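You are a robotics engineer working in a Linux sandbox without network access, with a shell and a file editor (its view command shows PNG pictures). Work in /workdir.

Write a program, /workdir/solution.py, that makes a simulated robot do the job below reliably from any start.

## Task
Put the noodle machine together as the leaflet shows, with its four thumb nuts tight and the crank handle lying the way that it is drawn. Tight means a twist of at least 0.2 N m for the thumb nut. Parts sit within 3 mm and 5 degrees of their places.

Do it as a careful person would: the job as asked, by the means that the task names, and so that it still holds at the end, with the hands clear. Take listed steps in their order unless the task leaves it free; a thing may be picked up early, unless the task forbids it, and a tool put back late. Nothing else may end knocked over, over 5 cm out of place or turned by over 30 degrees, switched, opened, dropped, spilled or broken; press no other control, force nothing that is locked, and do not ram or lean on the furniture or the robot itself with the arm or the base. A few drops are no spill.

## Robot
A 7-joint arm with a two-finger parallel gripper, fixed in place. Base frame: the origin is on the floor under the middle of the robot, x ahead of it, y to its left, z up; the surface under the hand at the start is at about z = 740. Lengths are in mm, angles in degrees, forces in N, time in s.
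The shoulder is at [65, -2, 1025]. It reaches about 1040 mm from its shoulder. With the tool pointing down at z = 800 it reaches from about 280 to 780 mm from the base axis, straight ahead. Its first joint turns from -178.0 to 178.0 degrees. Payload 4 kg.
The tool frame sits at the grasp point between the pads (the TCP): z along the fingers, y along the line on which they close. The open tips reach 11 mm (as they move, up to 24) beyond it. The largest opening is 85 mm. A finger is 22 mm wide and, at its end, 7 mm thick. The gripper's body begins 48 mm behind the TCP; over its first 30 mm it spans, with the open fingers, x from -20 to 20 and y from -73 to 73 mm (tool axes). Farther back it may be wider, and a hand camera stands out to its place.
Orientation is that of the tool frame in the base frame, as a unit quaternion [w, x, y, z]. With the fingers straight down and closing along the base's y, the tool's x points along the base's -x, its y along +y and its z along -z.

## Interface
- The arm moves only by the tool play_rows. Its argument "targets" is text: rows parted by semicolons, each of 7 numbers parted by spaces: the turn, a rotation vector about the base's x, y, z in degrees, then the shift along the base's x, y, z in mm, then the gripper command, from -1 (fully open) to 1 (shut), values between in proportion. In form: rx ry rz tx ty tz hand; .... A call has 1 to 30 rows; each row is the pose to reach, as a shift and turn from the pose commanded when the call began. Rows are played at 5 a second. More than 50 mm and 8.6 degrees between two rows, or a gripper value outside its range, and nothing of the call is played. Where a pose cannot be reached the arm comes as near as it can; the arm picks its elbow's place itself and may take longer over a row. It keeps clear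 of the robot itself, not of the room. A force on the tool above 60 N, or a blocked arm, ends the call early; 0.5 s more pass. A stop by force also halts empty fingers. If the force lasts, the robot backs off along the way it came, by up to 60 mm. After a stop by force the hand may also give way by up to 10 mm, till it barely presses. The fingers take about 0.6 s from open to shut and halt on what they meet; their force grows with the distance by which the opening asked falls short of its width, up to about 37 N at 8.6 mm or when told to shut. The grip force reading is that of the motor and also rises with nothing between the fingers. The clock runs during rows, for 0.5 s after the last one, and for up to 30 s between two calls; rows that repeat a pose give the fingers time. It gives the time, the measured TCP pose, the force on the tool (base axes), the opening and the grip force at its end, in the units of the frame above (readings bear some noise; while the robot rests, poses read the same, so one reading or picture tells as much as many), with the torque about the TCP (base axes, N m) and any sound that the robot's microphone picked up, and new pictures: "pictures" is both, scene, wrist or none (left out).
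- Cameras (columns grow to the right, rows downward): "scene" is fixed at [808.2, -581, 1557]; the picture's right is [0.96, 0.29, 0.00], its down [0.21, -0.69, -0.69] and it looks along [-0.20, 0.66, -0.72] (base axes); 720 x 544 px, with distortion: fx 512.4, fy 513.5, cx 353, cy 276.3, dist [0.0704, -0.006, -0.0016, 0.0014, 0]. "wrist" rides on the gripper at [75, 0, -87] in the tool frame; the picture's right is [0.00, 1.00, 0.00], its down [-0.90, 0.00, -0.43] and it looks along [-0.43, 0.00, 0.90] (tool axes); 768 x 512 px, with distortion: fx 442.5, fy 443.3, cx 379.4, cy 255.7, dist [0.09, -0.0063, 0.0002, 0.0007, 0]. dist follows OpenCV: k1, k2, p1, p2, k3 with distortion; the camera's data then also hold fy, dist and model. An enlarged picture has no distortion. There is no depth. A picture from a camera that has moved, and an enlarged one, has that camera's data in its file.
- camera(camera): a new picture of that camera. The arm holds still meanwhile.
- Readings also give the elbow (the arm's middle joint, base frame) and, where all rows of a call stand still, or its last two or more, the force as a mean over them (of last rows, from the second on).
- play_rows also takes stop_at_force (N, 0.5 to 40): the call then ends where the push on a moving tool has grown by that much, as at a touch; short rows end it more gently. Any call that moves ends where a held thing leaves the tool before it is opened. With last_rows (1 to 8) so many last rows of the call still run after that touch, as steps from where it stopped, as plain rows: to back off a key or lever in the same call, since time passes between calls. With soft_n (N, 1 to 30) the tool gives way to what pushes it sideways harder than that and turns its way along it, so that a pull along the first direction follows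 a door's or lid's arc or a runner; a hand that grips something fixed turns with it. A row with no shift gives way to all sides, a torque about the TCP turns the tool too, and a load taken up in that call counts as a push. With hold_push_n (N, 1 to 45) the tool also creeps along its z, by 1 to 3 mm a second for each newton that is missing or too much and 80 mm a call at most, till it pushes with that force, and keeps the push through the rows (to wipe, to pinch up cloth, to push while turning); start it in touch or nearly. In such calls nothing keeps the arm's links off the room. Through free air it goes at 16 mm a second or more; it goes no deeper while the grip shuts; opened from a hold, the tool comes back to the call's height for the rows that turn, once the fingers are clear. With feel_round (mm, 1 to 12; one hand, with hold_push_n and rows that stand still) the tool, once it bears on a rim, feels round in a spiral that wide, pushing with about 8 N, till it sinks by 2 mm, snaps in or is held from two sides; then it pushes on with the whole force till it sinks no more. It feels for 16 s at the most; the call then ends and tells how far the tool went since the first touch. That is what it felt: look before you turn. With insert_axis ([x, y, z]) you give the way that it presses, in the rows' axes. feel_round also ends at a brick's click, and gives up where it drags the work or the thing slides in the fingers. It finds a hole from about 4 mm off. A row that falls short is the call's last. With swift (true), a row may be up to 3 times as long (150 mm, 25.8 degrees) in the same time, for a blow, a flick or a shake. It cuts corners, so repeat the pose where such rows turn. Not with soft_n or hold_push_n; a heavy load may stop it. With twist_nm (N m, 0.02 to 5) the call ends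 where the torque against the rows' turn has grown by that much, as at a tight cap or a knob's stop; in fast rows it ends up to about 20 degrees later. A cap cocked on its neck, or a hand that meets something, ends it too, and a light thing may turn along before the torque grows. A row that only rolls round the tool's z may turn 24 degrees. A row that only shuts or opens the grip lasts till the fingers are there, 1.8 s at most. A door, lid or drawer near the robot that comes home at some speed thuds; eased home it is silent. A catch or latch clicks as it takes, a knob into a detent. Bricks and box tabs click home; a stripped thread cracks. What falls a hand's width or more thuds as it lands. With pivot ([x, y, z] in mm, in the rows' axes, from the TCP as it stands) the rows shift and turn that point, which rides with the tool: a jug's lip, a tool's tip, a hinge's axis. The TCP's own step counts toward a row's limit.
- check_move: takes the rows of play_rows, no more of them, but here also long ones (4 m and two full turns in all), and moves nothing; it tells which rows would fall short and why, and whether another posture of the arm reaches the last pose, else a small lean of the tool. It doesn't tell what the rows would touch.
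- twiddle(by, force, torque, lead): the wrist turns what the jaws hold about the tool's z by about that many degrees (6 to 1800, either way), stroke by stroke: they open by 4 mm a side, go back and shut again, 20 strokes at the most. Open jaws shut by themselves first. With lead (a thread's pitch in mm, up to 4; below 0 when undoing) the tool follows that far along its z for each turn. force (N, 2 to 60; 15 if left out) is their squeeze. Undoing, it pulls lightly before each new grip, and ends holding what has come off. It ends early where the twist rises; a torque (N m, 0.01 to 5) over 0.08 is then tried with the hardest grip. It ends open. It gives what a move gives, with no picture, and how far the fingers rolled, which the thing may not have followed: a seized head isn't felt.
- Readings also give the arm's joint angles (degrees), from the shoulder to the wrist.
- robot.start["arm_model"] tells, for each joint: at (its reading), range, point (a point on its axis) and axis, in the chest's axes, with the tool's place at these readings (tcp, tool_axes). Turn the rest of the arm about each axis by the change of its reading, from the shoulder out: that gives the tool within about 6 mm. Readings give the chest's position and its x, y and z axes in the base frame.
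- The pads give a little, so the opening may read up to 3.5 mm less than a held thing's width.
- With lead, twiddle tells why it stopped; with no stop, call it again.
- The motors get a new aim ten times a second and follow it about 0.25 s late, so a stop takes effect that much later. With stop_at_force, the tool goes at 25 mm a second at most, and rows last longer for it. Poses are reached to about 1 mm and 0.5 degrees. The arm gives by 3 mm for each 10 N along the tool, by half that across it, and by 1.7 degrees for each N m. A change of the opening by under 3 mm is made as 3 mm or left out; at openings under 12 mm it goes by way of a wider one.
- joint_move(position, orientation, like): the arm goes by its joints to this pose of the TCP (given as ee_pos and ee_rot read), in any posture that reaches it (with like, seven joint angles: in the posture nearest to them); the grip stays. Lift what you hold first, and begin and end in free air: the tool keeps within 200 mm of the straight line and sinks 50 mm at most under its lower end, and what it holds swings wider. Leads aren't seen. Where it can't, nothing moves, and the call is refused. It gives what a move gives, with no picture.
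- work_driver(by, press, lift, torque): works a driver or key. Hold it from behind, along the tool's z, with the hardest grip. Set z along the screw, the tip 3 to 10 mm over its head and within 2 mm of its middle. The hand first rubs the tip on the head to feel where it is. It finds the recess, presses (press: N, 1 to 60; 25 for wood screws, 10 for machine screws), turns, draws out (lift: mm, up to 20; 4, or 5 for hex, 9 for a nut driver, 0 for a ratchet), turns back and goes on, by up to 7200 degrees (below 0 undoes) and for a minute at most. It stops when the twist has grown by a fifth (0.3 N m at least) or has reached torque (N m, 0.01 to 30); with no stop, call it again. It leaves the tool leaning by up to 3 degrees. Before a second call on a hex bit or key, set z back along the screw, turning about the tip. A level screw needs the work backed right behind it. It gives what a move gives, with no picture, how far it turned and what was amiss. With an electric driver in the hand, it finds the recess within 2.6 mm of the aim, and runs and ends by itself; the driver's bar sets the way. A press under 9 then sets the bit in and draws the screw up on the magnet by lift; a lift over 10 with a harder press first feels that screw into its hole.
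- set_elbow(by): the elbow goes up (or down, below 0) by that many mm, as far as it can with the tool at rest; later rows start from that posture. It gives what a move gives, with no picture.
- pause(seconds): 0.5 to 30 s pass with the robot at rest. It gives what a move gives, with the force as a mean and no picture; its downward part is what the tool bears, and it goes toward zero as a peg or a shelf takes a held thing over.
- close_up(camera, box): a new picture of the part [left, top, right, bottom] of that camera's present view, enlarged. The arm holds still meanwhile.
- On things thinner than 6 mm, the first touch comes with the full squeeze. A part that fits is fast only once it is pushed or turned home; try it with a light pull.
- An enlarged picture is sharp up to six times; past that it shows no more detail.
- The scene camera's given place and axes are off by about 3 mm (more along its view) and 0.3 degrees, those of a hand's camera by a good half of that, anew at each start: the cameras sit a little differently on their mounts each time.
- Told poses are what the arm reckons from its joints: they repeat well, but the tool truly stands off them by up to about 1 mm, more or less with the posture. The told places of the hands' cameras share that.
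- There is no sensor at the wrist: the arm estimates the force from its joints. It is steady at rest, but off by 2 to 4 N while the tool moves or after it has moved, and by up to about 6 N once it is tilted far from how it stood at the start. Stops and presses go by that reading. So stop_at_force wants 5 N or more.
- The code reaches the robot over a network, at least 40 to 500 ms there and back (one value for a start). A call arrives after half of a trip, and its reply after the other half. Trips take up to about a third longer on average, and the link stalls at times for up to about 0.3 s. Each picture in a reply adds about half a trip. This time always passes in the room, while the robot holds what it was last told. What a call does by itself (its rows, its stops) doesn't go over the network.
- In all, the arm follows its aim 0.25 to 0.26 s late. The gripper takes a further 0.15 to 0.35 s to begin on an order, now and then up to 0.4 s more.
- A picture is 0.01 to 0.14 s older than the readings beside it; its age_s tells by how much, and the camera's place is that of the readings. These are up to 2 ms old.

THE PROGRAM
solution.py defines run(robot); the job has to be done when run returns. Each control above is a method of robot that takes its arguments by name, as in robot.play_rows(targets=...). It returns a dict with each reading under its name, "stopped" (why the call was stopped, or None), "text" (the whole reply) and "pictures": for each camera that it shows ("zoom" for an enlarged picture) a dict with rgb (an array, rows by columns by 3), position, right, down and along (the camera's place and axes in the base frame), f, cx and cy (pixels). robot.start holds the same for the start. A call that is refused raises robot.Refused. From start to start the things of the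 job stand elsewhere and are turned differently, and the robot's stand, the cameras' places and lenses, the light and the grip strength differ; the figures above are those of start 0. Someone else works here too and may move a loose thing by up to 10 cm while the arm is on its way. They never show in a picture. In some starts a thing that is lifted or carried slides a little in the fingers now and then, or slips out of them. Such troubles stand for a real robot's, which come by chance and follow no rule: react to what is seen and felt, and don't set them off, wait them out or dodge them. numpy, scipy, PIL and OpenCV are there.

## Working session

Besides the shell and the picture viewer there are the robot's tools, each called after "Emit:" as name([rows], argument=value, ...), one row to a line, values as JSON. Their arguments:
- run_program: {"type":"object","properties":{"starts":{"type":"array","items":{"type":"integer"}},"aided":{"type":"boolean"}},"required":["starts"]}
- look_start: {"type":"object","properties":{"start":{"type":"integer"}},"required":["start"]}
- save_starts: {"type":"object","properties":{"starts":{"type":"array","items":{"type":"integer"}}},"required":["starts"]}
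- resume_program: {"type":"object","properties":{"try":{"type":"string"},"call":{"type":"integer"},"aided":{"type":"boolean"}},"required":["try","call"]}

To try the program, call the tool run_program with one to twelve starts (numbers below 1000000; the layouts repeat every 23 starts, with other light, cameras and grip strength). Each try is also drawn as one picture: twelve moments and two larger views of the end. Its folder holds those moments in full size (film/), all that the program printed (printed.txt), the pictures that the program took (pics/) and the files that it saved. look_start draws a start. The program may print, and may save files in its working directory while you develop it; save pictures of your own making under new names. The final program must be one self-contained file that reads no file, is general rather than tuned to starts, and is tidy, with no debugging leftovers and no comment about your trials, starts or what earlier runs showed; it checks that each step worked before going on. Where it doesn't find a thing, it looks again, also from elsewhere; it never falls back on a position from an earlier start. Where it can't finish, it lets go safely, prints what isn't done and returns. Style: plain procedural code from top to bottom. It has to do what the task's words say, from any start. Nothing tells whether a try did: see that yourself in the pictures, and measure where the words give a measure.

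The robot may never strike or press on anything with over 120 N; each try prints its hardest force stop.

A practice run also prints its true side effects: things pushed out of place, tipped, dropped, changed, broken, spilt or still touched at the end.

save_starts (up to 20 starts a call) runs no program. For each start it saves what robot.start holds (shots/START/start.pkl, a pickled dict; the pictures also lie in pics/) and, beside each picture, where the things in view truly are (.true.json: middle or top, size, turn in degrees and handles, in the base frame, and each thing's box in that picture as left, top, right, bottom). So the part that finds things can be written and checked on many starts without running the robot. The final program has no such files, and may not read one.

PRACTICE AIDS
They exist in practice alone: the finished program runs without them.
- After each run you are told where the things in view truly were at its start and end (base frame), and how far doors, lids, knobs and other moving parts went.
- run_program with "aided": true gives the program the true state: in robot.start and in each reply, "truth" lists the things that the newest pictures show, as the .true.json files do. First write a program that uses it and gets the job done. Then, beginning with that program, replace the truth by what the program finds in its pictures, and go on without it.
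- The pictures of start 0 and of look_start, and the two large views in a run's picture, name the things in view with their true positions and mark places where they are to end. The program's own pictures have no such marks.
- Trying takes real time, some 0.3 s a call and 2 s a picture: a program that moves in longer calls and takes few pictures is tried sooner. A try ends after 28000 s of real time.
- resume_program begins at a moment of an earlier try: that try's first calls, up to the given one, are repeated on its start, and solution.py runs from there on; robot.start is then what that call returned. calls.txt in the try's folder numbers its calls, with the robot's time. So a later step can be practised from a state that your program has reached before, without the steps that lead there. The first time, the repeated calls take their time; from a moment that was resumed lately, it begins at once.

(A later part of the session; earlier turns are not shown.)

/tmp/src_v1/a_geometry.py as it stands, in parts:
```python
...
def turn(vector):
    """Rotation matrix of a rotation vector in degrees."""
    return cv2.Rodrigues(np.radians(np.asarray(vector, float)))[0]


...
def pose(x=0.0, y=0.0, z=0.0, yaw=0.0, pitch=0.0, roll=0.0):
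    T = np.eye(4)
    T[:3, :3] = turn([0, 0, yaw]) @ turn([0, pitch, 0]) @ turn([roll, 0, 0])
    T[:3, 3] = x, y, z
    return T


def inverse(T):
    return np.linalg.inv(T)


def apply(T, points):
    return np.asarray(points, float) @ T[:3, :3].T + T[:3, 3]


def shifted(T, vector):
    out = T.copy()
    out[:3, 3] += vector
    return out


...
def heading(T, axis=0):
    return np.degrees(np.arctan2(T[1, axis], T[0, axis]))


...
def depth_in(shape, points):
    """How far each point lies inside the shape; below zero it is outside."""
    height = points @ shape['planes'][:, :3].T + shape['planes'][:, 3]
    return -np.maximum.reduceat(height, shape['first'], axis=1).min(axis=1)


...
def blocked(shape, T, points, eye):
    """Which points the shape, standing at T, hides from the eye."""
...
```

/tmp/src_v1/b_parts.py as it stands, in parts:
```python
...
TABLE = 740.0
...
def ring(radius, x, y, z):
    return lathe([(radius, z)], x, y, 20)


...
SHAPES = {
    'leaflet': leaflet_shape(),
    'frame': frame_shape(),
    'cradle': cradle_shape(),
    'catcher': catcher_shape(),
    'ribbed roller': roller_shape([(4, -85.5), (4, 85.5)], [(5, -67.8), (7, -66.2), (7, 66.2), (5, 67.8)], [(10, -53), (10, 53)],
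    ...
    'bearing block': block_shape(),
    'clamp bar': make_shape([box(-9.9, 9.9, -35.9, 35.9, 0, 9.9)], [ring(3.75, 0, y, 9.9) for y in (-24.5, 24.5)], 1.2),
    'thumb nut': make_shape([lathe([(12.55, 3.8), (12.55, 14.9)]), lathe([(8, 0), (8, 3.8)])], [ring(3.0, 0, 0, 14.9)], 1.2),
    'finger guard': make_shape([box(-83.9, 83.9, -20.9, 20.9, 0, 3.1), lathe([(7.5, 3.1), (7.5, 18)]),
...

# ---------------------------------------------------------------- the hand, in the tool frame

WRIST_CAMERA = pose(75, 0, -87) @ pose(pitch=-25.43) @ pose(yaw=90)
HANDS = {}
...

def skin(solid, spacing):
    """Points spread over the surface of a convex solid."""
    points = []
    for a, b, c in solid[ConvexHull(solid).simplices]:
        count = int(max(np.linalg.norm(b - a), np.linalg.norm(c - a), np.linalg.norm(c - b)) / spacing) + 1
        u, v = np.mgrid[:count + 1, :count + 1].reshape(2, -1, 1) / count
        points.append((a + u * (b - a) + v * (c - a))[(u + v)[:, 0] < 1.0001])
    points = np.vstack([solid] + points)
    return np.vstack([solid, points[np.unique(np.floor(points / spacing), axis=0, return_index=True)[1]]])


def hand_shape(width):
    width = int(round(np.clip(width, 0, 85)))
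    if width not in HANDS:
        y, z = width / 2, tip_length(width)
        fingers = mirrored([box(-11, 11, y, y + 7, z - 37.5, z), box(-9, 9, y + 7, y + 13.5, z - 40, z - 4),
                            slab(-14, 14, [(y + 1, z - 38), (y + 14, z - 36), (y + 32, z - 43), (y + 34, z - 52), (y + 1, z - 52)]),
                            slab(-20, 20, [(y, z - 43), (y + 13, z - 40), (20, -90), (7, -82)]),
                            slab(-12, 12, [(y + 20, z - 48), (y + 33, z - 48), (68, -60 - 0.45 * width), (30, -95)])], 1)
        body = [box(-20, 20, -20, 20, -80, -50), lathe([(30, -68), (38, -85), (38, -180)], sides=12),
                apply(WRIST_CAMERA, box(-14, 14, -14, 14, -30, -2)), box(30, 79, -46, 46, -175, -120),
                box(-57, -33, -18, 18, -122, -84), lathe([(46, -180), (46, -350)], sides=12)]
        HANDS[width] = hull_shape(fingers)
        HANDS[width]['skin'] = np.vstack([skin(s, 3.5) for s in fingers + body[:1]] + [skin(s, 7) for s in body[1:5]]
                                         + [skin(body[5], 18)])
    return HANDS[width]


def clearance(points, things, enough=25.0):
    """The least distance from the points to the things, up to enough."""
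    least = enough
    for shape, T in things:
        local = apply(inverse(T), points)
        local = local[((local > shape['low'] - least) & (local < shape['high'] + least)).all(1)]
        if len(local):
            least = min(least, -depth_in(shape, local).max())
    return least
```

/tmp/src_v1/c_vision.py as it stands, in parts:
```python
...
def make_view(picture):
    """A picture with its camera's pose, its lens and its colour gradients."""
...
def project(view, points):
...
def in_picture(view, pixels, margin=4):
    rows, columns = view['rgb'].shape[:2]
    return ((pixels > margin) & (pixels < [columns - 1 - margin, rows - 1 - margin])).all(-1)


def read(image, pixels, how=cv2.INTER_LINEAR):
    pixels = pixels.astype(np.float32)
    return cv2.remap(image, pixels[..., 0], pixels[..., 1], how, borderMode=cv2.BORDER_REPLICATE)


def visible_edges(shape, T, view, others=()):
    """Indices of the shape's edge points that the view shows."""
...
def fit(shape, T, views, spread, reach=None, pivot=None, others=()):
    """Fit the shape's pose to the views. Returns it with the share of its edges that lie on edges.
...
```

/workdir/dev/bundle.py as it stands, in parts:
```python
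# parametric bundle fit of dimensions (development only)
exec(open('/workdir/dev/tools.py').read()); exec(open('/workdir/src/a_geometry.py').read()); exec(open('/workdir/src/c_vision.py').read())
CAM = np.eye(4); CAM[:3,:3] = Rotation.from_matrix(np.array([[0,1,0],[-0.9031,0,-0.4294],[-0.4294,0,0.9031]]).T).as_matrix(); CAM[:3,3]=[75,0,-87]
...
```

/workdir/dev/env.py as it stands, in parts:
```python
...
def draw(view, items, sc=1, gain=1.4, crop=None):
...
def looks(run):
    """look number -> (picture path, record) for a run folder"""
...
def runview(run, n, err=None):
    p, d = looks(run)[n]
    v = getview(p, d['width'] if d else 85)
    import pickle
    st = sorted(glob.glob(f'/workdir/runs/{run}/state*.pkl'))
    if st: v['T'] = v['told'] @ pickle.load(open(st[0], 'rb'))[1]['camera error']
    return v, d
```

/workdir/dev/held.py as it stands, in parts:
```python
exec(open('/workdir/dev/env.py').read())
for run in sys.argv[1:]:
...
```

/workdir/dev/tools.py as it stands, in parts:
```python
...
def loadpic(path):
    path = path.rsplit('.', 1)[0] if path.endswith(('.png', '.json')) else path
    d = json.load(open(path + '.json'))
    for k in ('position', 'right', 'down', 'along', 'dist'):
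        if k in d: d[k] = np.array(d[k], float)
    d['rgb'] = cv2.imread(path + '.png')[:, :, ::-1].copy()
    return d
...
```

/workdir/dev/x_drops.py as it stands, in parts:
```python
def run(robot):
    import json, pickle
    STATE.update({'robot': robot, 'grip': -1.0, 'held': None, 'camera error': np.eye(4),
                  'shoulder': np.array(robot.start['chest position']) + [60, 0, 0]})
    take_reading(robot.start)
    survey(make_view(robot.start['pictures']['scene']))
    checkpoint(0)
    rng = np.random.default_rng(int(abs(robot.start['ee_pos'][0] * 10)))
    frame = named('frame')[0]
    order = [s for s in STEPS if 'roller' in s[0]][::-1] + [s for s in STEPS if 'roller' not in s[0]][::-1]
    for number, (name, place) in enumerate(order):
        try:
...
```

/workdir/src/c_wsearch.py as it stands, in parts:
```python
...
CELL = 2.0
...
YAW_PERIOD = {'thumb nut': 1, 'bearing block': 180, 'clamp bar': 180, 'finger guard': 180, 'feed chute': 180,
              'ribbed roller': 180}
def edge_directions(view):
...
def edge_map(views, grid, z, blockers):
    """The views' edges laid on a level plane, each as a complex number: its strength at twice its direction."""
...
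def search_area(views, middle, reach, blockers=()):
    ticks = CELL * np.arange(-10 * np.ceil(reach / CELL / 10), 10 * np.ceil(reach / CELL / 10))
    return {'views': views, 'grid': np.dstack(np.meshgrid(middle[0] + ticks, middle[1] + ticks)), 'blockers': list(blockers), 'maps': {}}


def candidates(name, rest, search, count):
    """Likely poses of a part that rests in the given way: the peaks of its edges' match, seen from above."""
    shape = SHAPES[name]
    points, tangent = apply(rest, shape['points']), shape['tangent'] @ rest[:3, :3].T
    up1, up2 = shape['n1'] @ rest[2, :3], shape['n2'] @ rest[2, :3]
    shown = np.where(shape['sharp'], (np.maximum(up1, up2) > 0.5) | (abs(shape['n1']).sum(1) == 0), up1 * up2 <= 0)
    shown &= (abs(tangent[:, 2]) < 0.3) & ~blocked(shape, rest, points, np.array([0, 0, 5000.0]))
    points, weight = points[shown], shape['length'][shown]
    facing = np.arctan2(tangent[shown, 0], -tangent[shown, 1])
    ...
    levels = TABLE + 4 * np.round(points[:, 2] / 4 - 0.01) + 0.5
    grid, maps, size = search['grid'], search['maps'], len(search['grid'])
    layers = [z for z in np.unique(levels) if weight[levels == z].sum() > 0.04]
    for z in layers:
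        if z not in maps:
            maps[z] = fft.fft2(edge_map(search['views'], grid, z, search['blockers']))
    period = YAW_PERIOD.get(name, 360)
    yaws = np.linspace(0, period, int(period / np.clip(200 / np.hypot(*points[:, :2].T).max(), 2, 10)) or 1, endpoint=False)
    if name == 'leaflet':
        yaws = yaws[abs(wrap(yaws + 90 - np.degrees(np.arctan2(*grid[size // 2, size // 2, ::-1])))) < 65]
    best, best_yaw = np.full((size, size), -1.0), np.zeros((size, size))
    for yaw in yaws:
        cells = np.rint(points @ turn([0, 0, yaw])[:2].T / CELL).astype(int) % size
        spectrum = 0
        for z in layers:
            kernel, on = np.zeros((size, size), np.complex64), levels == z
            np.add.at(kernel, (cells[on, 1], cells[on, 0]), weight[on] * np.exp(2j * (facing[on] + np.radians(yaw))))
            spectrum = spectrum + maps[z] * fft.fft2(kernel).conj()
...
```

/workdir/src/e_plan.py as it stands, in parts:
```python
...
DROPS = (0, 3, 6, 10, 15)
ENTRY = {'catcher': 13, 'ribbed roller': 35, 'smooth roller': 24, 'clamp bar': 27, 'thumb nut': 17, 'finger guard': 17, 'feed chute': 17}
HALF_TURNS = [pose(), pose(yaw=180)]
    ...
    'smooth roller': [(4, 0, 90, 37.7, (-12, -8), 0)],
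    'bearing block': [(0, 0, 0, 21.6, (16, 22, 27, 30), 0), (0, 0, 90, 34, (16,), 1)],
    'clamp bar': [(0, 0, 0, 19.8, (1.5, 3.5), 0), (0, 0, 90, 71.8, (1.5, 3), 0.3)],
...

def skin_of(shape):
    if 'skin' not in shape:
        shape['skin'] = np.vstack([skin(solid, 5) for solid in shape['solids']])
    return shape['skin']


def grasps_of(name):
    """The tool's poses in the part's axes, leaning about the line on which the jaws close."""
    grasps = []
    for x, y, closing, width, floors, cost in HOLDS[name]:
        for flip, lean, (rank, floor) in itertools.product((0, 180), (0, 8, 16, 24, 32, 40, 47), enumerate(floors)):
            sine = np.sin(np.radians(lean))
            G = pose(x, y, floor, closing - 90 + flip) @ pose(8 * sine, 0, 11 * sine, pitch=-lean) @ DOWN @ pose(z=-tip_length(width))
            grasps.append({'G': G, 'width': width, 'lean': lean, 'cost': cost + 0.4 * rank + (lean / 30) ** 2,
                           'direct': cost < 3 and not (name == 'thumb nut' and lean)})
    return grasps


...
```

View /workdir/runs/017_start8/film.png

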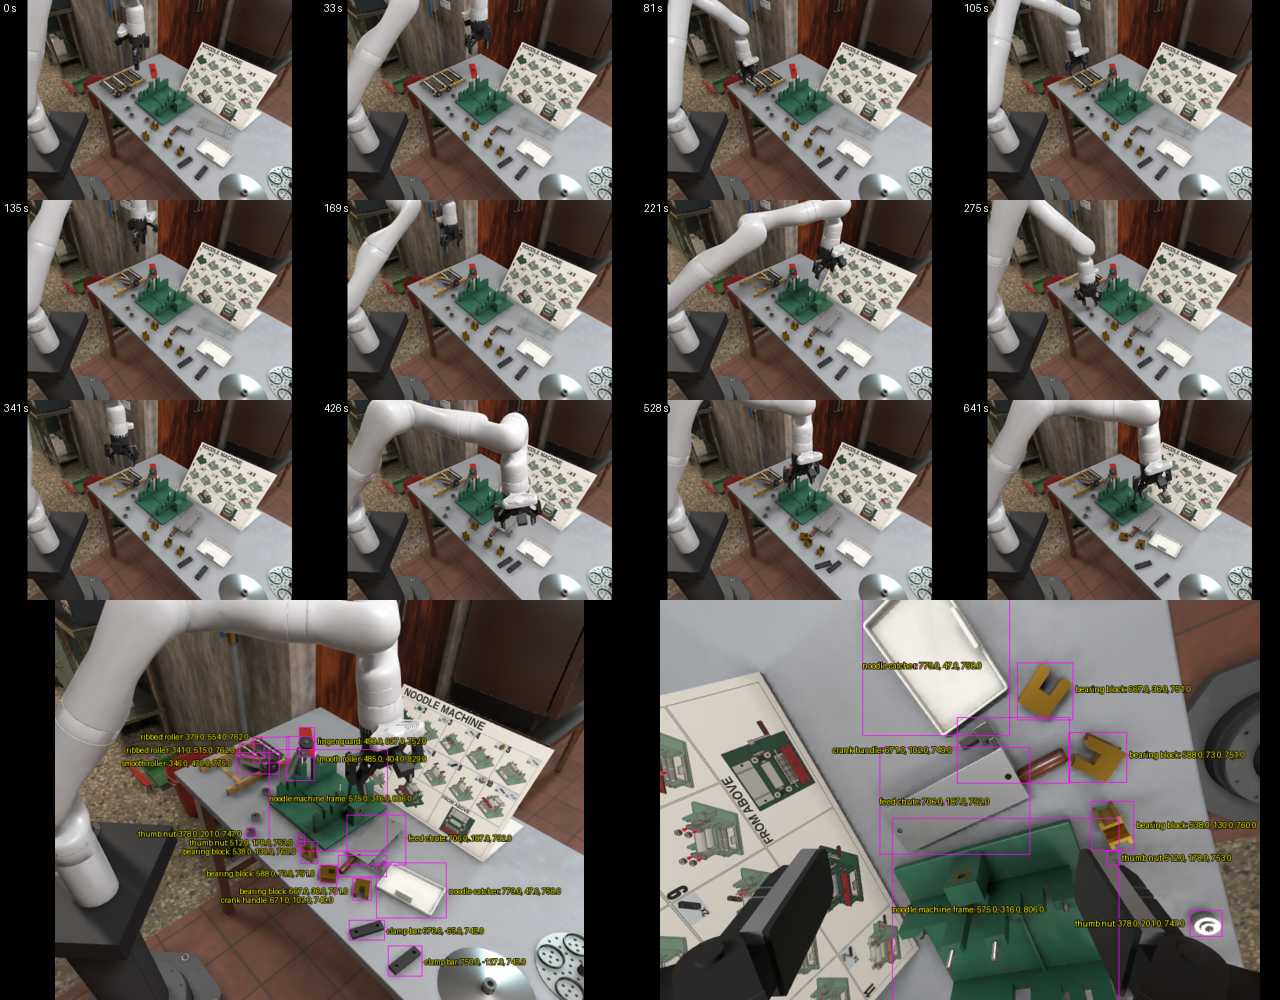

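```bash
cd /workdir && export OMP_NUM_THREADS=1 OPENBLAS_NUM_THREADS=1; cat > /tmp/a.py <<'E'
exec(open('/workdir/dev/env.py').read())
ims=[]
for s in (7,8,9,10,11):
    run='017_start%d'%s; L=looks(run); best={}
    for n,(p,d) in L.items():
        if not d: continue
        for x in d['truth']:
            if x['name'] in('clamp bar','thumb nut','bearing block') and x['tilt']>80:
                pic=json.load(open(p.replace('.png','.json')))
                dist=np.linalg.norm(np.array(pic['position'])-x['centre']) if 'position' in pic else 0
                k=(x['name'],tuple(np.round(np.array(x['centre'])/8)))
                if k not in best or dist<best[k][0]: best[k]=(dist,n,x)
    for k,(dist,n,x) in best.items():
        if x['name']=='bearing block' and dist>230: continue
        v,_=runview(run,n); c=project(v,np.array([x['centre']],float))[0]; r=int(443*(45 if 'bar' in k[0] else 28)/dist)
        if not in_picture(v,c[None],r//2)[0]: continue
        im=cv2.getRectSubPix(draw(v,[]),(2*r,2*r),tuple(map(float,c))); im=cv2.resize(im,(300,300),interpolation=cv2.INTER_CUBIC)
        cv2.putText(im,'%d/%d t%d'%(s,n,x['tilt']),(4,16),0,0.5,(255,0,0),1); ims.append(im)
ims=ims[:15]; ims+= [ims[0]*0]*(-len(ims)%5)
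cv2.imwrite('/tmp/o.png',np.vstack([np.hstack(ims[i:i+5]) for i in range(0,len(ims),5)])[...,::-1])
E
python3 /tmp/a.py
```

```text
(no output)
```

View /tmp/o.png

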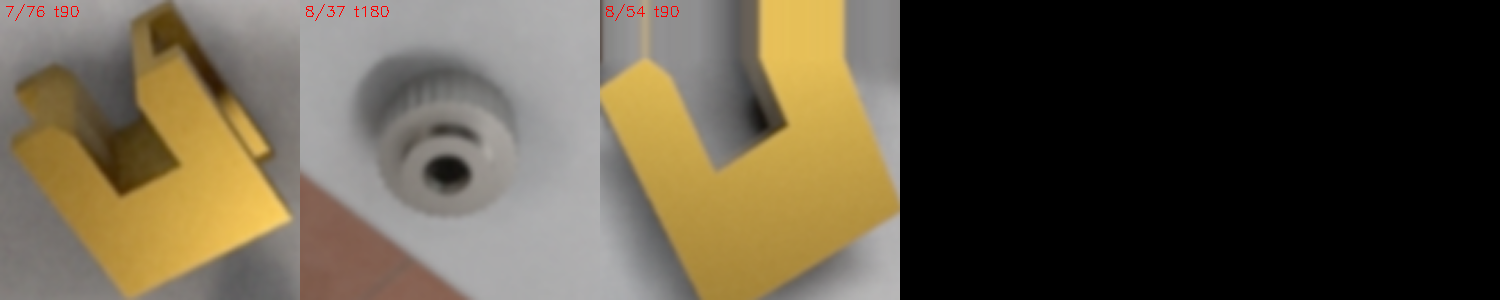

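```bash
cd /workdir && export OMP_NUM_THREADS=1 OPENBLAS_NUM_THREADS=1; cat > /tmp/a.py <<'E'
exec(open('/workdir/dev/env.py').read())
ims=[]
for s in (7,8,9,10,11):
    run='017_start%d'%s; L=looks(run); best={}
    for n,(p,d) in L.items():
        if not d: continue
        xs=[x for x in d['truth'] if x['name'] in('clamp bar',) and x['centre'][2]>700]
        if not any(x['tilt']>80 for x in xs): continue
        v=make_view(loadpic(p))
        for x in xs:
            dist=np.linalg.norm(v['T'][:3,3]-x['centre']); c=project(v,np.array([x['centre']],float))[0]
            k=(x['name'],tuple(np.round(np.array(x['centre'])/8)))
            if in_picture(v,c[None],50)[0] and c[1]<380 and (k not in best or dist<best[k][0]): best[k]=(dist,n,x,v,c)
    for k,(dist,n,x,v,c) in best.items():
        r=int(443*45/dist)
        im=cv2.getRectSubPix(draw(v,[],gain=2),(2*r,2*r),tuple(map(float,c))); im=cv2.resize(im,(360,360),interpolation=cv2.INTER_CUBIC)
        cv2.putText(im,'%d/%d t%d'%(s,n,x['tilt']),(4,16),0,0.5,(255,0,0),1); ims.append(im)
ims=ims[:8]; ims+= [ims[0]*0]*(-len(ims)%4)
cv2.imwrite('/tmp/o.png',np.vstack([np.hstack(ims[i:i+4]) for i in range(0,len(ims),4)])[...,::-1])
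E
python3 /tmp/a.py
```

```text
(no output)
```

View /tmp/o.png

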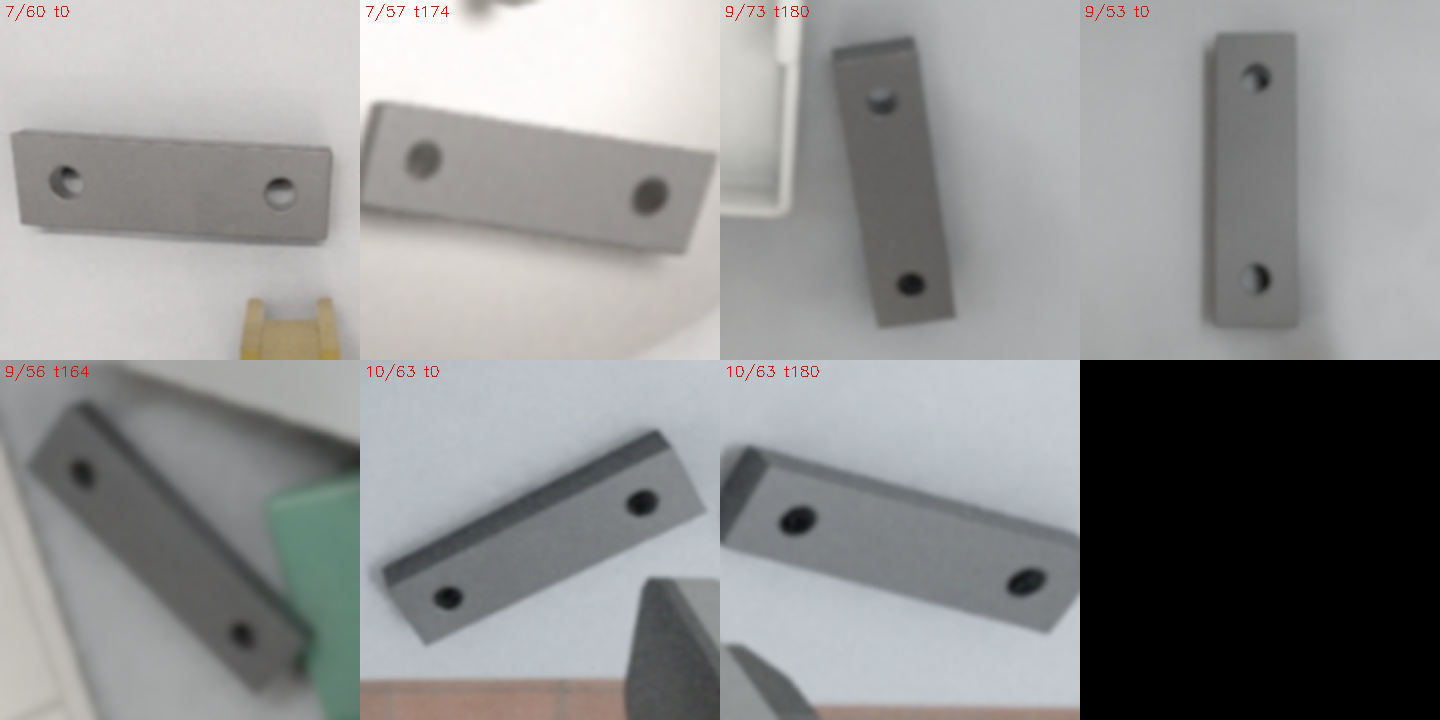

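```bash
cd /workdir && export OMP_NUM_THREADS=1 OPENBLAS_NUM_THREADS=1; python3 - <<'E'
p='src/a_geometry.py'; s=open(p).read()
s+='''

def skin(solid, spacing):
    """Points spread over the surface of a convex solid."""
    points = []
    for a, b, c in solid[ConvexHull(solid).simplices]:
        count = int(max(np.linalg.norm(b - a), np.linalg.norm(c - a), np.linalg.norm(c - b)) / spacing) + 1
        u, v = np.mgrid[:count + 1, :count + 1].reshape(2, -1, 1) / count
        points.append((a + u * (b - a) + v * (c - a))[(u + v)[:, 0] < 1.0001])
    points = np.vstack([solid] + points)
    return np.vstack([solid, points[np.unique(np.floor(points / spacing), axis=0, return_index=True)[1]]])


def skin_of(shape):
    if 'skin' not in shape:
        shape['skin'] = np.vstack([skin(solid, 5) for solid in shape['solids']])
    return shape['skin']


def clearance(points, things, enough=25.0):
    """The least distance from the points to the things, up to enough."""
    least = enough
    for shape, T in things:
        local = apply(inverse(T), points)
        local = local[((local > shape['low'] - least) & (local < shape['high'] + least)).all(1)]
        if len(local):
            least = min(least, -depth_in(shape, local).max())
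    return least


def relief(things, grid, floor):
    """How high the things stand over each (x, y) of a grid."""
    heights = np.full(grid.shape[:2], floor, np.float32)
    for shape, T in things:
        corners = apply(T, np.vstack(shape['solids']))[:, :2]
        near = ((grid >= corners.min(0)) & (grid <= corners.max(0))).all(-1)
        planes = shape['planes'] @ inverse(T)
        slope = np.where(abs(planes[:, 2]) < 1e-9, 1e-9, planes[:, 2])
        cross = -(grid[near] @ planes[:, :2].T + planes[:, 3]) / slope
        top = np.minimum.reduceat(np.where(slope > 0, cross, np.inf), shape['first'], axis=1)
        bottom = np.maximum.reduceat(np.where(slope < 0, cross, -np.inf), shape['first'], axis=1)
        heights[near] = np.maximum(heights[near], np.where(top > bottom, top, floor).max(1, initial=floor))
    return heights


def resting_height(heights, points, cell, margin, stride):
    """At what height the points, lowered as one, meet the relief; for every stride-th cell but those of the margin."""
    order = np.argsort(points[:, 2])
    cells, first = np.unique(np.rint(points[order, :2] / cell).astype(int), axis=0, return_index=True)
    rows, columns = heights.shape
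    out = np.full(heights[margin:-margin:stride, margin:-margin:stride].shape, -np.inf, np.float32)
    for (x, y), z in zip(cells, points[order[first], 2]):
        np.maximum(out, heights[margin + y:rows - margin + y:stride, margin + x:columns - margin + x:stride] - z, out=out)
    return out
'''
open(p,'w').write(s)
p='src/b_parts.py'; s=open(p).read()
i=s.index('def skin(solid'); j=s.index('def hand_shape')
s=s[:i]+s[j:]
s=s[:s.index('\n\ndef clearance')]
s=s.replace("[ring(3.0, 0, 0, 14.9)], 1.2)","[ring(3.0, 0, 0, 14.9), ring(4.2, 0, 0, 0)], 1.2)")
s=s.replace('''[ring(3.75, 0, y, 9.9) for y in (-24.5, 24.5)], 1.2)''','''[ring(3.75, 0, y, z) for y in (-24.5, 24.5) for z in (0, 9.9)], 1.2)''')
s=s.replace('''

# ---------------------------------------------------------------- the hand''','''
TOPPLED = {'thumb nut': [pose(pitch=90), pose(pitch=180)], 'clamp bar': [pose(pitch=90)],
           'bearing block': [pose(pitch=90), pose(roll=90), pose(pitch=180)]}
RESTS = {name: [shifted(R, [0, 0, -apply(R, np.vstack(shape['solids']))[:, 2].min()]) for R in [pose()] + TOPPLED.get(name, [])]
         for name, shape in SHAPES.items()}


# ---------------------------------------------------------------- the hand''')
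open(p,'w').write(s)
p='src/e_plan.py'; s=open(p).read()
i=s.index('def skin_of'); j=s.index('def grasps_of')
s=s[:i]+s[j:]
open(p,'w').write(s)

p='src/c_wsearch.py'; s=open(p).read()
i=s.index('def candidates')
s=s[:i]+'''def template(shape, rest):
    """The nearly level edges that show from above: their points, the ways they face, and their weights."""
    points, tangent = apply(rest, shape['points']), shape['tangent'] @ rest[:3, :3].T
    up1, up2 = shape['n1'] @ rest[2, :3], shape['n2'] @ rest[2, :3]
    shown = np.where(shape['sharp'], (np.maximum(up1, up2) > 0.5) | (abs(shape['n1']).sum(1) == 0), up1 * up2 <= 0)
    shown &= (abs(tangent[:, 2]) < 0.55) & ~blocked(shape, rest, points, np.array([0, 0, 5000.0]))
    weight, facing = shape['length'][shown], np.arctan2(tangent[shown, 0], -tangent[shown, 1])
    weight = weight / np.sqrt((np.cos(2 * (facing - facing[:, None])) > 0) @ weight)
    return points[shown], facing, weight / weight.sum()


def yaws_of(name, rest, points, coarseness):
    period = YAW_PERIOD.get(name, 360) if abs(rest[2, 2]) > 0.999 else 360
    step = coarseness * np.clip(200 / np.hypot(*points[:, :2].T).max(), 2, 10)
    return np.linspace(0, period, int(period / step) or 1, endpoint=False)


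def candidates(name, rest, search, count):
    """Likely poses of a part that rests on the table in the given way: the peaks of its edges' match."""
    points, facing, weight = template(SHAPES[name], rest)
    levels = TABLE + 4 * np.round(points[:, 2] / 4 - 0.01) + 0.5
    grid, maps, size = search['grid'], search['maps'], len(search['grid'])
    layers = [z for z in np.unique(levels) if weight[levels == z].sum() > 0.04]
    for z in layers:
        if z not in maps:
            maps[z] = fft.fft2(edge_map(search['views'], grid, z, search['blockers']))
    yaws = yaws_of(name, rest, points, 1.0)
'''+s[s.index("    if name == 'leaflet':\n        yaws"):]+'''

def unexplained(view, things):
    """The view without the edges that the known things account for."""
    mask = np.ones(view['rgb'].shape[:2], np.uint8)
    for shape, T in things:
        if shape['radius'] > 120:
            for pixel in project(view, apply(T, shape['points'][visible_edges(shape, T, view)])):
                cv2.circle(mask, (int(round(pixel[0])), int(round(pixel[1]))), 2, 0, -1)
        elif in_picture(view, project(view, apply(T, shape['middle'])), -150):
            for solid in shape['solids']:
                cv2.fillConvexPoly(mask, cv2.convexHull(np.rint(project(view, apply(T, solid))).astype(np.int32)), 0)
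    return dict(view, directions=edge_directions(view) * (0.25 + 0.75 * mask[..., None]).astype(np.float32))


def slants(name):
    """The ways in which a part may lie on or against other things."""
    out = []
    for rest in RESTS[name]:
        rest = shifted(rest, -apply(rest, SHAPES[name]['middle']))
        half = apply(rest, np.vstack(SHAPES[name]['solids'])).max(0)
        out += [pose(pitch=k * min(20, 600 / half[0])) @ rest for k in ((0, 1, -1, 2, -2, 3, -3) if half[0] > 80 else (0, 1, -1, 2, -2))]
        if 'roller' not in name:
            out += [pose(roll=k * min(20, 600 / half[1])) @ rest for k in (1, -1, 2, -2)]
    return out


def heap_candidates(name, views, things, middle, reach, count):
    """Likely poses of a part that has fallen among the things: each slant is lowered onto them everywhere and matched."""
    shape = SHAPES[name]
    margin = int(shape['radius'] / CELL) + 3
    grid = search_area(views, middle, reach + CELL * margin)['grid']
    heights = relief(things, grid, TABLE)
    views = [unexplained(view, things) for view in views]
    levels = TABLE + 4 * np.arange(int((min(heights.max(), TABLE + 110) - TABLE + 50) / 4))
    volume = np.zeros((len(levels) + 1, 8) + heights.shape, np.float32)
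    for layer, z in zip(volume, levels):
        edges = edge_map(views, grid, z, [])
        layer[:] = [cv2.GaussianBlur((edges * np.exp(-2j * np.pi * k / 8)).real, (0, 0), 0.7) for k in range(8)]
    places = np.arange(heights.size).reshape(heights.shape)[margin:-margin:2, margin:-margin:2].ravel()
    found = []
    for slant in slants(name):
        points, facing, weight = template(shape, slant)
        pick = np.searchsorted(np.cumsum(weight), (np.arange(90) + 0.5) / 90)
        belly = apply(slant, skin_of(shape))
        belly = belly[np.argsort(belly[:, 2])]
        belly = belly[np.unique(np.floor(belly[:, :2] / max(4, shape['radius'] / 12)), axis=0, return_index=True)[1]]
        for yaw in yaws_of(name, slant, points, 1.4):
            z = resting_height(heights, belly @ turn([0, 0, yaw]).T, CELL, margin, 2).ravel()
            cells = np.rint(points[pick] @ turn([0, 0, yaw])[:2].T / CELL).astype(int)
            way = np.rint((facing[pick] + np.radians(yaw)) * 8 / np.pi).astype(int) % 8
            layers = np.clip(np.rint((np.arange(300)[:, None] + points[pick, 2]) / 4).astype(int), 0, len(levels))
            offsets = (8 * layers + way) * heights.size + cells[:, 1] * len(grid) + cells[:, 0]
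            match = volume.ravel()[offsets[np.clip(z - TABLE, 0, 299).astype(int)] + places[:, None]].mean(1)
            best = np.argmax(match)
            found.append((match[best], pose(*grid.reshape(-1, 2)[places[best]], z[best], yaw) @ slant))
    chosen = []
    for _, T in sorted(found, key=lambda match: -match[0]):
        if len(chosen) < count and sum(np.linalg.norm(apply(T, shape['middle']) - apply(U, shape['middle'])) < 15 for U in chosen) < 4:
            chosen.append(T)
    return chosen
'''
open(p,'w').write(s)
E
cat > dev/t_heap.py <<'E'
exec(open('/workdir/dev/env.py').read())
import pickle
def known_at(d): return [(n, np.array(T)) for n, lost, T in d['known'] if not lost and T is not None]
only = sys.argv[2] if len(sys.argv) > 2 else ''
for s in sys.argv[1].split(','):
    run='017_start'+s; extra=[]; ims=[]
    for l in open(f'/workdir/runs/{run}/drops.jsonl'):
        d=json.loads(l); name=d['name']; sh=SHAPES[name]
        if only not in name: continue
        vs=[runview(run,n) for n in range(d['first'],d['first']+3)]; views=[v for v,_ in vs]
        things=[(SHAPES[n],T) for n,T in known_at(vs[0][1])]+extra
        t0=time.time(); c=heap_candidates(name,views,things,d['point'],150,16); t1=time.time()
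        res=[]
        for i,T in enumerate(c):
            piv=pose(*apply(T,sh['middle']),heading(T))
            r=min(8,400/sh['radius'])
            U,sc=fit(sh,T,views,[4,4,4,2*r,2*r,r],[4,4,5,0,0,0],piv,things)
            U,sc=fit(sh,U,views,[4,4,4,r,r,r],None,piv,things)
            res.append((sc,i,U,clearance(apply(U,skin_of(sh)),things,5)))
        res.sort(key=lambda r:-r[0]); sc,i,U,gap=res[0]; cen=apply(U,sh['middle'])
        tr=[x for _,dd in vs for x in dd['truth'] if x['name'].split()[-1]==name.split()[-1]]
        x=min(tr,key=lambda x:np.linalg.norm(x['centre']-cen)) if tr else None
        other=[r[0] for r in res if np.linalg.norm(apply(r[2],sh['middle'])-cen)>15]
        print(s,d['first'],'%-14s'%name,'%.0f+%.0fs'%(t1-t0,time.time()-t1),'score %.2f rank %2d other %.2f gap %.1f'%(sc,i,max(other+[0]),gap),'z %3d tilt %3d'%(cen[2]-740,np.degrees(np.arccos(np.clip(U[2,0 if 'roller' in name else 2],-1,1)))),
              '| truth',x and ('err %.0f tilt %d'%(np.linalg.norm(x['centre']-cen),x['tilt'])),flush=True)
        if sc>0.2: extra.append((sh,U))
        im=draw(views[0],[(sh,U)],2,crop=25); k=240/max(im.shape[:2]); im=cv2.resize(im,None,fx=k,fy=k,interpolation=cv2.INTER_AREA); o=np.zeros((242,242,3),np.uint8); o[:im.shape[0],:im.shape[1]]=im
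        cv2.putText(o,'%d %.2f'%(d['first'],sc),(4,16),0,0.5,(255,255,0),1); ims.append(o)
    ims+=[ims[0]*0]*(-len(ims)%6)
    cv2.imwrite('/tmp/heap%s.png'%s,np.vstack([np.hstack(ims[i:i+6]) for i in range(0,len(ims),6)])[...,::-1])
E
(timeout 570 python3 dev/t_heap.py 7 > /tmp/h7.txt 2>&1 &  timeout 570 python3 dev/t_heap.py 9 > /tmp/h9.txt 2>&1; wait); cat /tmp/h7.txt /tmp/h9.txt
```

```text
7 11 smooth roller  7+5s score 0.32 rank 10 other 0.18 gap 0.7 z  43 tilt  74 | truth err 9 tilt 105
7 15 smooth roller  7+5s score 0.42 rank  0 other 0.18 gap -1.1 z  22 tilt  89 | truth err 1 tilt 90
7 19 ribbed roller  5+13s score 0.08 rank 15 other 0.07 gap 1.5 z  38 tilt 111 | truth err 87 tilt 90
7 24 crank handle   5+5s score 0.43 rank  0 other 0.23 gap 5.0 z  11 tilt   2 | truth err 3 tilt 0
7 28 feed chute     10+5s score 0.52 rank  0 other 0.28 gap 5.0 z  11 tilt   2 | truth err 2 tilt 0
7 32 finger guard   10+5s score 0.68 rank  3 other 0.24 gap 5.0 z  12 tilt   0 | truth err 1 tilt 0
7 36 thumb nut      4+2s score 0.39 rank  2 other 0.29 gap 5.0 z   7 tilt   2 | truth err 228 tilt 0
7 40 thumb nut      4+2s score 0.61 rank  0 other 0.28 gap -3.7 z  17 tilt   0 | truth err 4 tilt 180
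7 44 thumb nut      4+2s score 0.48 rank  3 other 0.28 gap 5.0 z   7 tilt   2 | truth err 72 tilt 180
7 48 thumb nut      4+2s score 0.53 rank  8 other 0.17 gap 5.0 z   7 tilt   3 | truth err 134 tilt 180
7 52 clamp bar      3+3s score 0.59 rank  3 other 0.29 gap 5.0 z   4 tilt   1 | truth err 1 tilt 0
7 57 clamp bar      3+3s score 0.69 rank  5 other 0.61 gap 5.0 z  12 tilt   4 | truth err 0 tilt 174
7 61 bearing block  6+4s score 0.29 rank  2 other 0.18 gap 5.0 z  22 tilt  89 | truth err 116 tilt 0
7 65 bearing block  7+4s score 0.26 rank  3 other 0.10 gap 5.0 z  18 tilt  90 | truth err 3 tilt 90
7 69 bearing block  7+4s score 0.47 rank 11 other 0.19 gap 5.0 z  15 tilt  91 | truth err 5 tilt 90
7 73 bearing block  7+3s score 0.26 rank  6 other 0.19 gap 5.0 z  18 tilt  85 | truth err 81 tilt 90
7 78 catcher        8+6s score 0.58 rank  0 other 0.28 gap 2.8 z  27 tilt  13 | truth err 0 tilt 13
9 11 smooth roller  6+5s score 0.37 rank  1 other 0.23 gap -3.1 z  21 tilt  89 | truth err 3 tilt 90
9 15 smooth roller  7+5s score 0.41 rank  8 other 0.19 gap -1.5 z  26 tilt  83 | truth err 1 tilt 83
9 19 ribbed roller  5+12s score 0.07 rank  4 other 0.06 gap -2.2 z  37 tilt 102 | truth err 97 tilt 83
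9 23 ribbed roller  5+12s score 0.10 rank  7 other 0.06 gap 0.2 z  33 tilt  99 | truth err 17 tilt 74
9 27 crank handle   6+5s score 0.19 rank  0 other 0.18 gap 2.5 z   7 tilt   1 | truth err 42 tilt 178
9 31 feed chute     11+6s score 0.38 rank  7 other 0.17 gap 1.9 z  53 tilt  26 | truth err 4 tilt 28
9 37 thumb nut      4+2s score 0.40 rank  0 other 0.23 gap 5.0 z   7 tilt   3 | truth err 392 tilt 0
9 41 thumb nut      4+2s score 0.38 rank  0 other 0.19 gap 5.0 z   8 tilt   1 | truth err 234 tilt 0
9 46 thumb nut      4+2s score 0.38 rank  1 other 0.21 gap 0.9 z   7 tilt  14 | truth err 375 tilt 0
9 50 clamp bar      4+3s score 0.55 rank  0 other 0.29 gap -1.2 z   5 tilt   3 | truth err 2 tilt 180
9 54 clamp bar      5+3s score 0.43 rank  3 other 0.21 gap 0.6 z  13 tilt  13 | truth err 2 tilt 164
9 58 bearing block  7+4s score 0.24 rank 11 other 0.22 gap 5.0 z  14 tilt  93 | truth err 43 tilt 0
9 62 bearing block  7+4s score 0.15 rank  7 other 0.12 gap 5.0 z  -3 tilt  88 | truth err 78 tilt 0
9 66 bearing block  5+4s score 0.23 rank  0 other 0.22 gap 5.0 z  10 tilt  92 | truth err 108 tilt 0
9 70 bearing block  7+4s score 0.38 rank  3 other 0.31 gap 5.0 z  18 tilt  91 | truth err 2 tilt 90
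9 74 catcher        8+6s score 0.49 rank  0 other 0.28 gap 5.0 z  17 tilt   0 | truth err 4 tilt 0
```

```bash
cd /workdir && export OMP_NUM_THREADS=1; cat > /tmp/a.py <<'E'
exec(open('/workdir/dev/env.py').read())
ims=[]
for s,n,name in ((7,19,'ribbed'),(9,19,'ribbed'),(7,65,'block'),(7,69,'block')):
    v,d=runview('017_start%d'%s,n)
    ims.append(draw(v,[],1))
cv2.imwrite('/tmp/o.png',np.vstack([np.hstack(ims[:2]),np.hstack(ims[2:])])[...,::-1])
for name in ('ribbed roller','bearing block'):
    for sl in slants(name)[:1]+slants(name)[9:10]:
        p,f,w=template(SHAPES[name],sl); print(name,len(p),[(int(z),round(w[np.round(p[:,2]/4)*4==z].sum(),2)) for z in np.unique(np.round(p[:,2]/4)*4)])
E
python3 /tmp/a.py
```

```text
ribbed roller 518 [(0, np.float64(0.47)), (4, np.float64(0.02)), (8, np.float64(0.02)), (12, np.float64(0.49))]
bearing block 136 [(0, np.float64(0.15)), (20, np.float64(0.85))]
bearing block 296 [(-8, np.float64(0.46)), (12, np.float64(0.54))]
```

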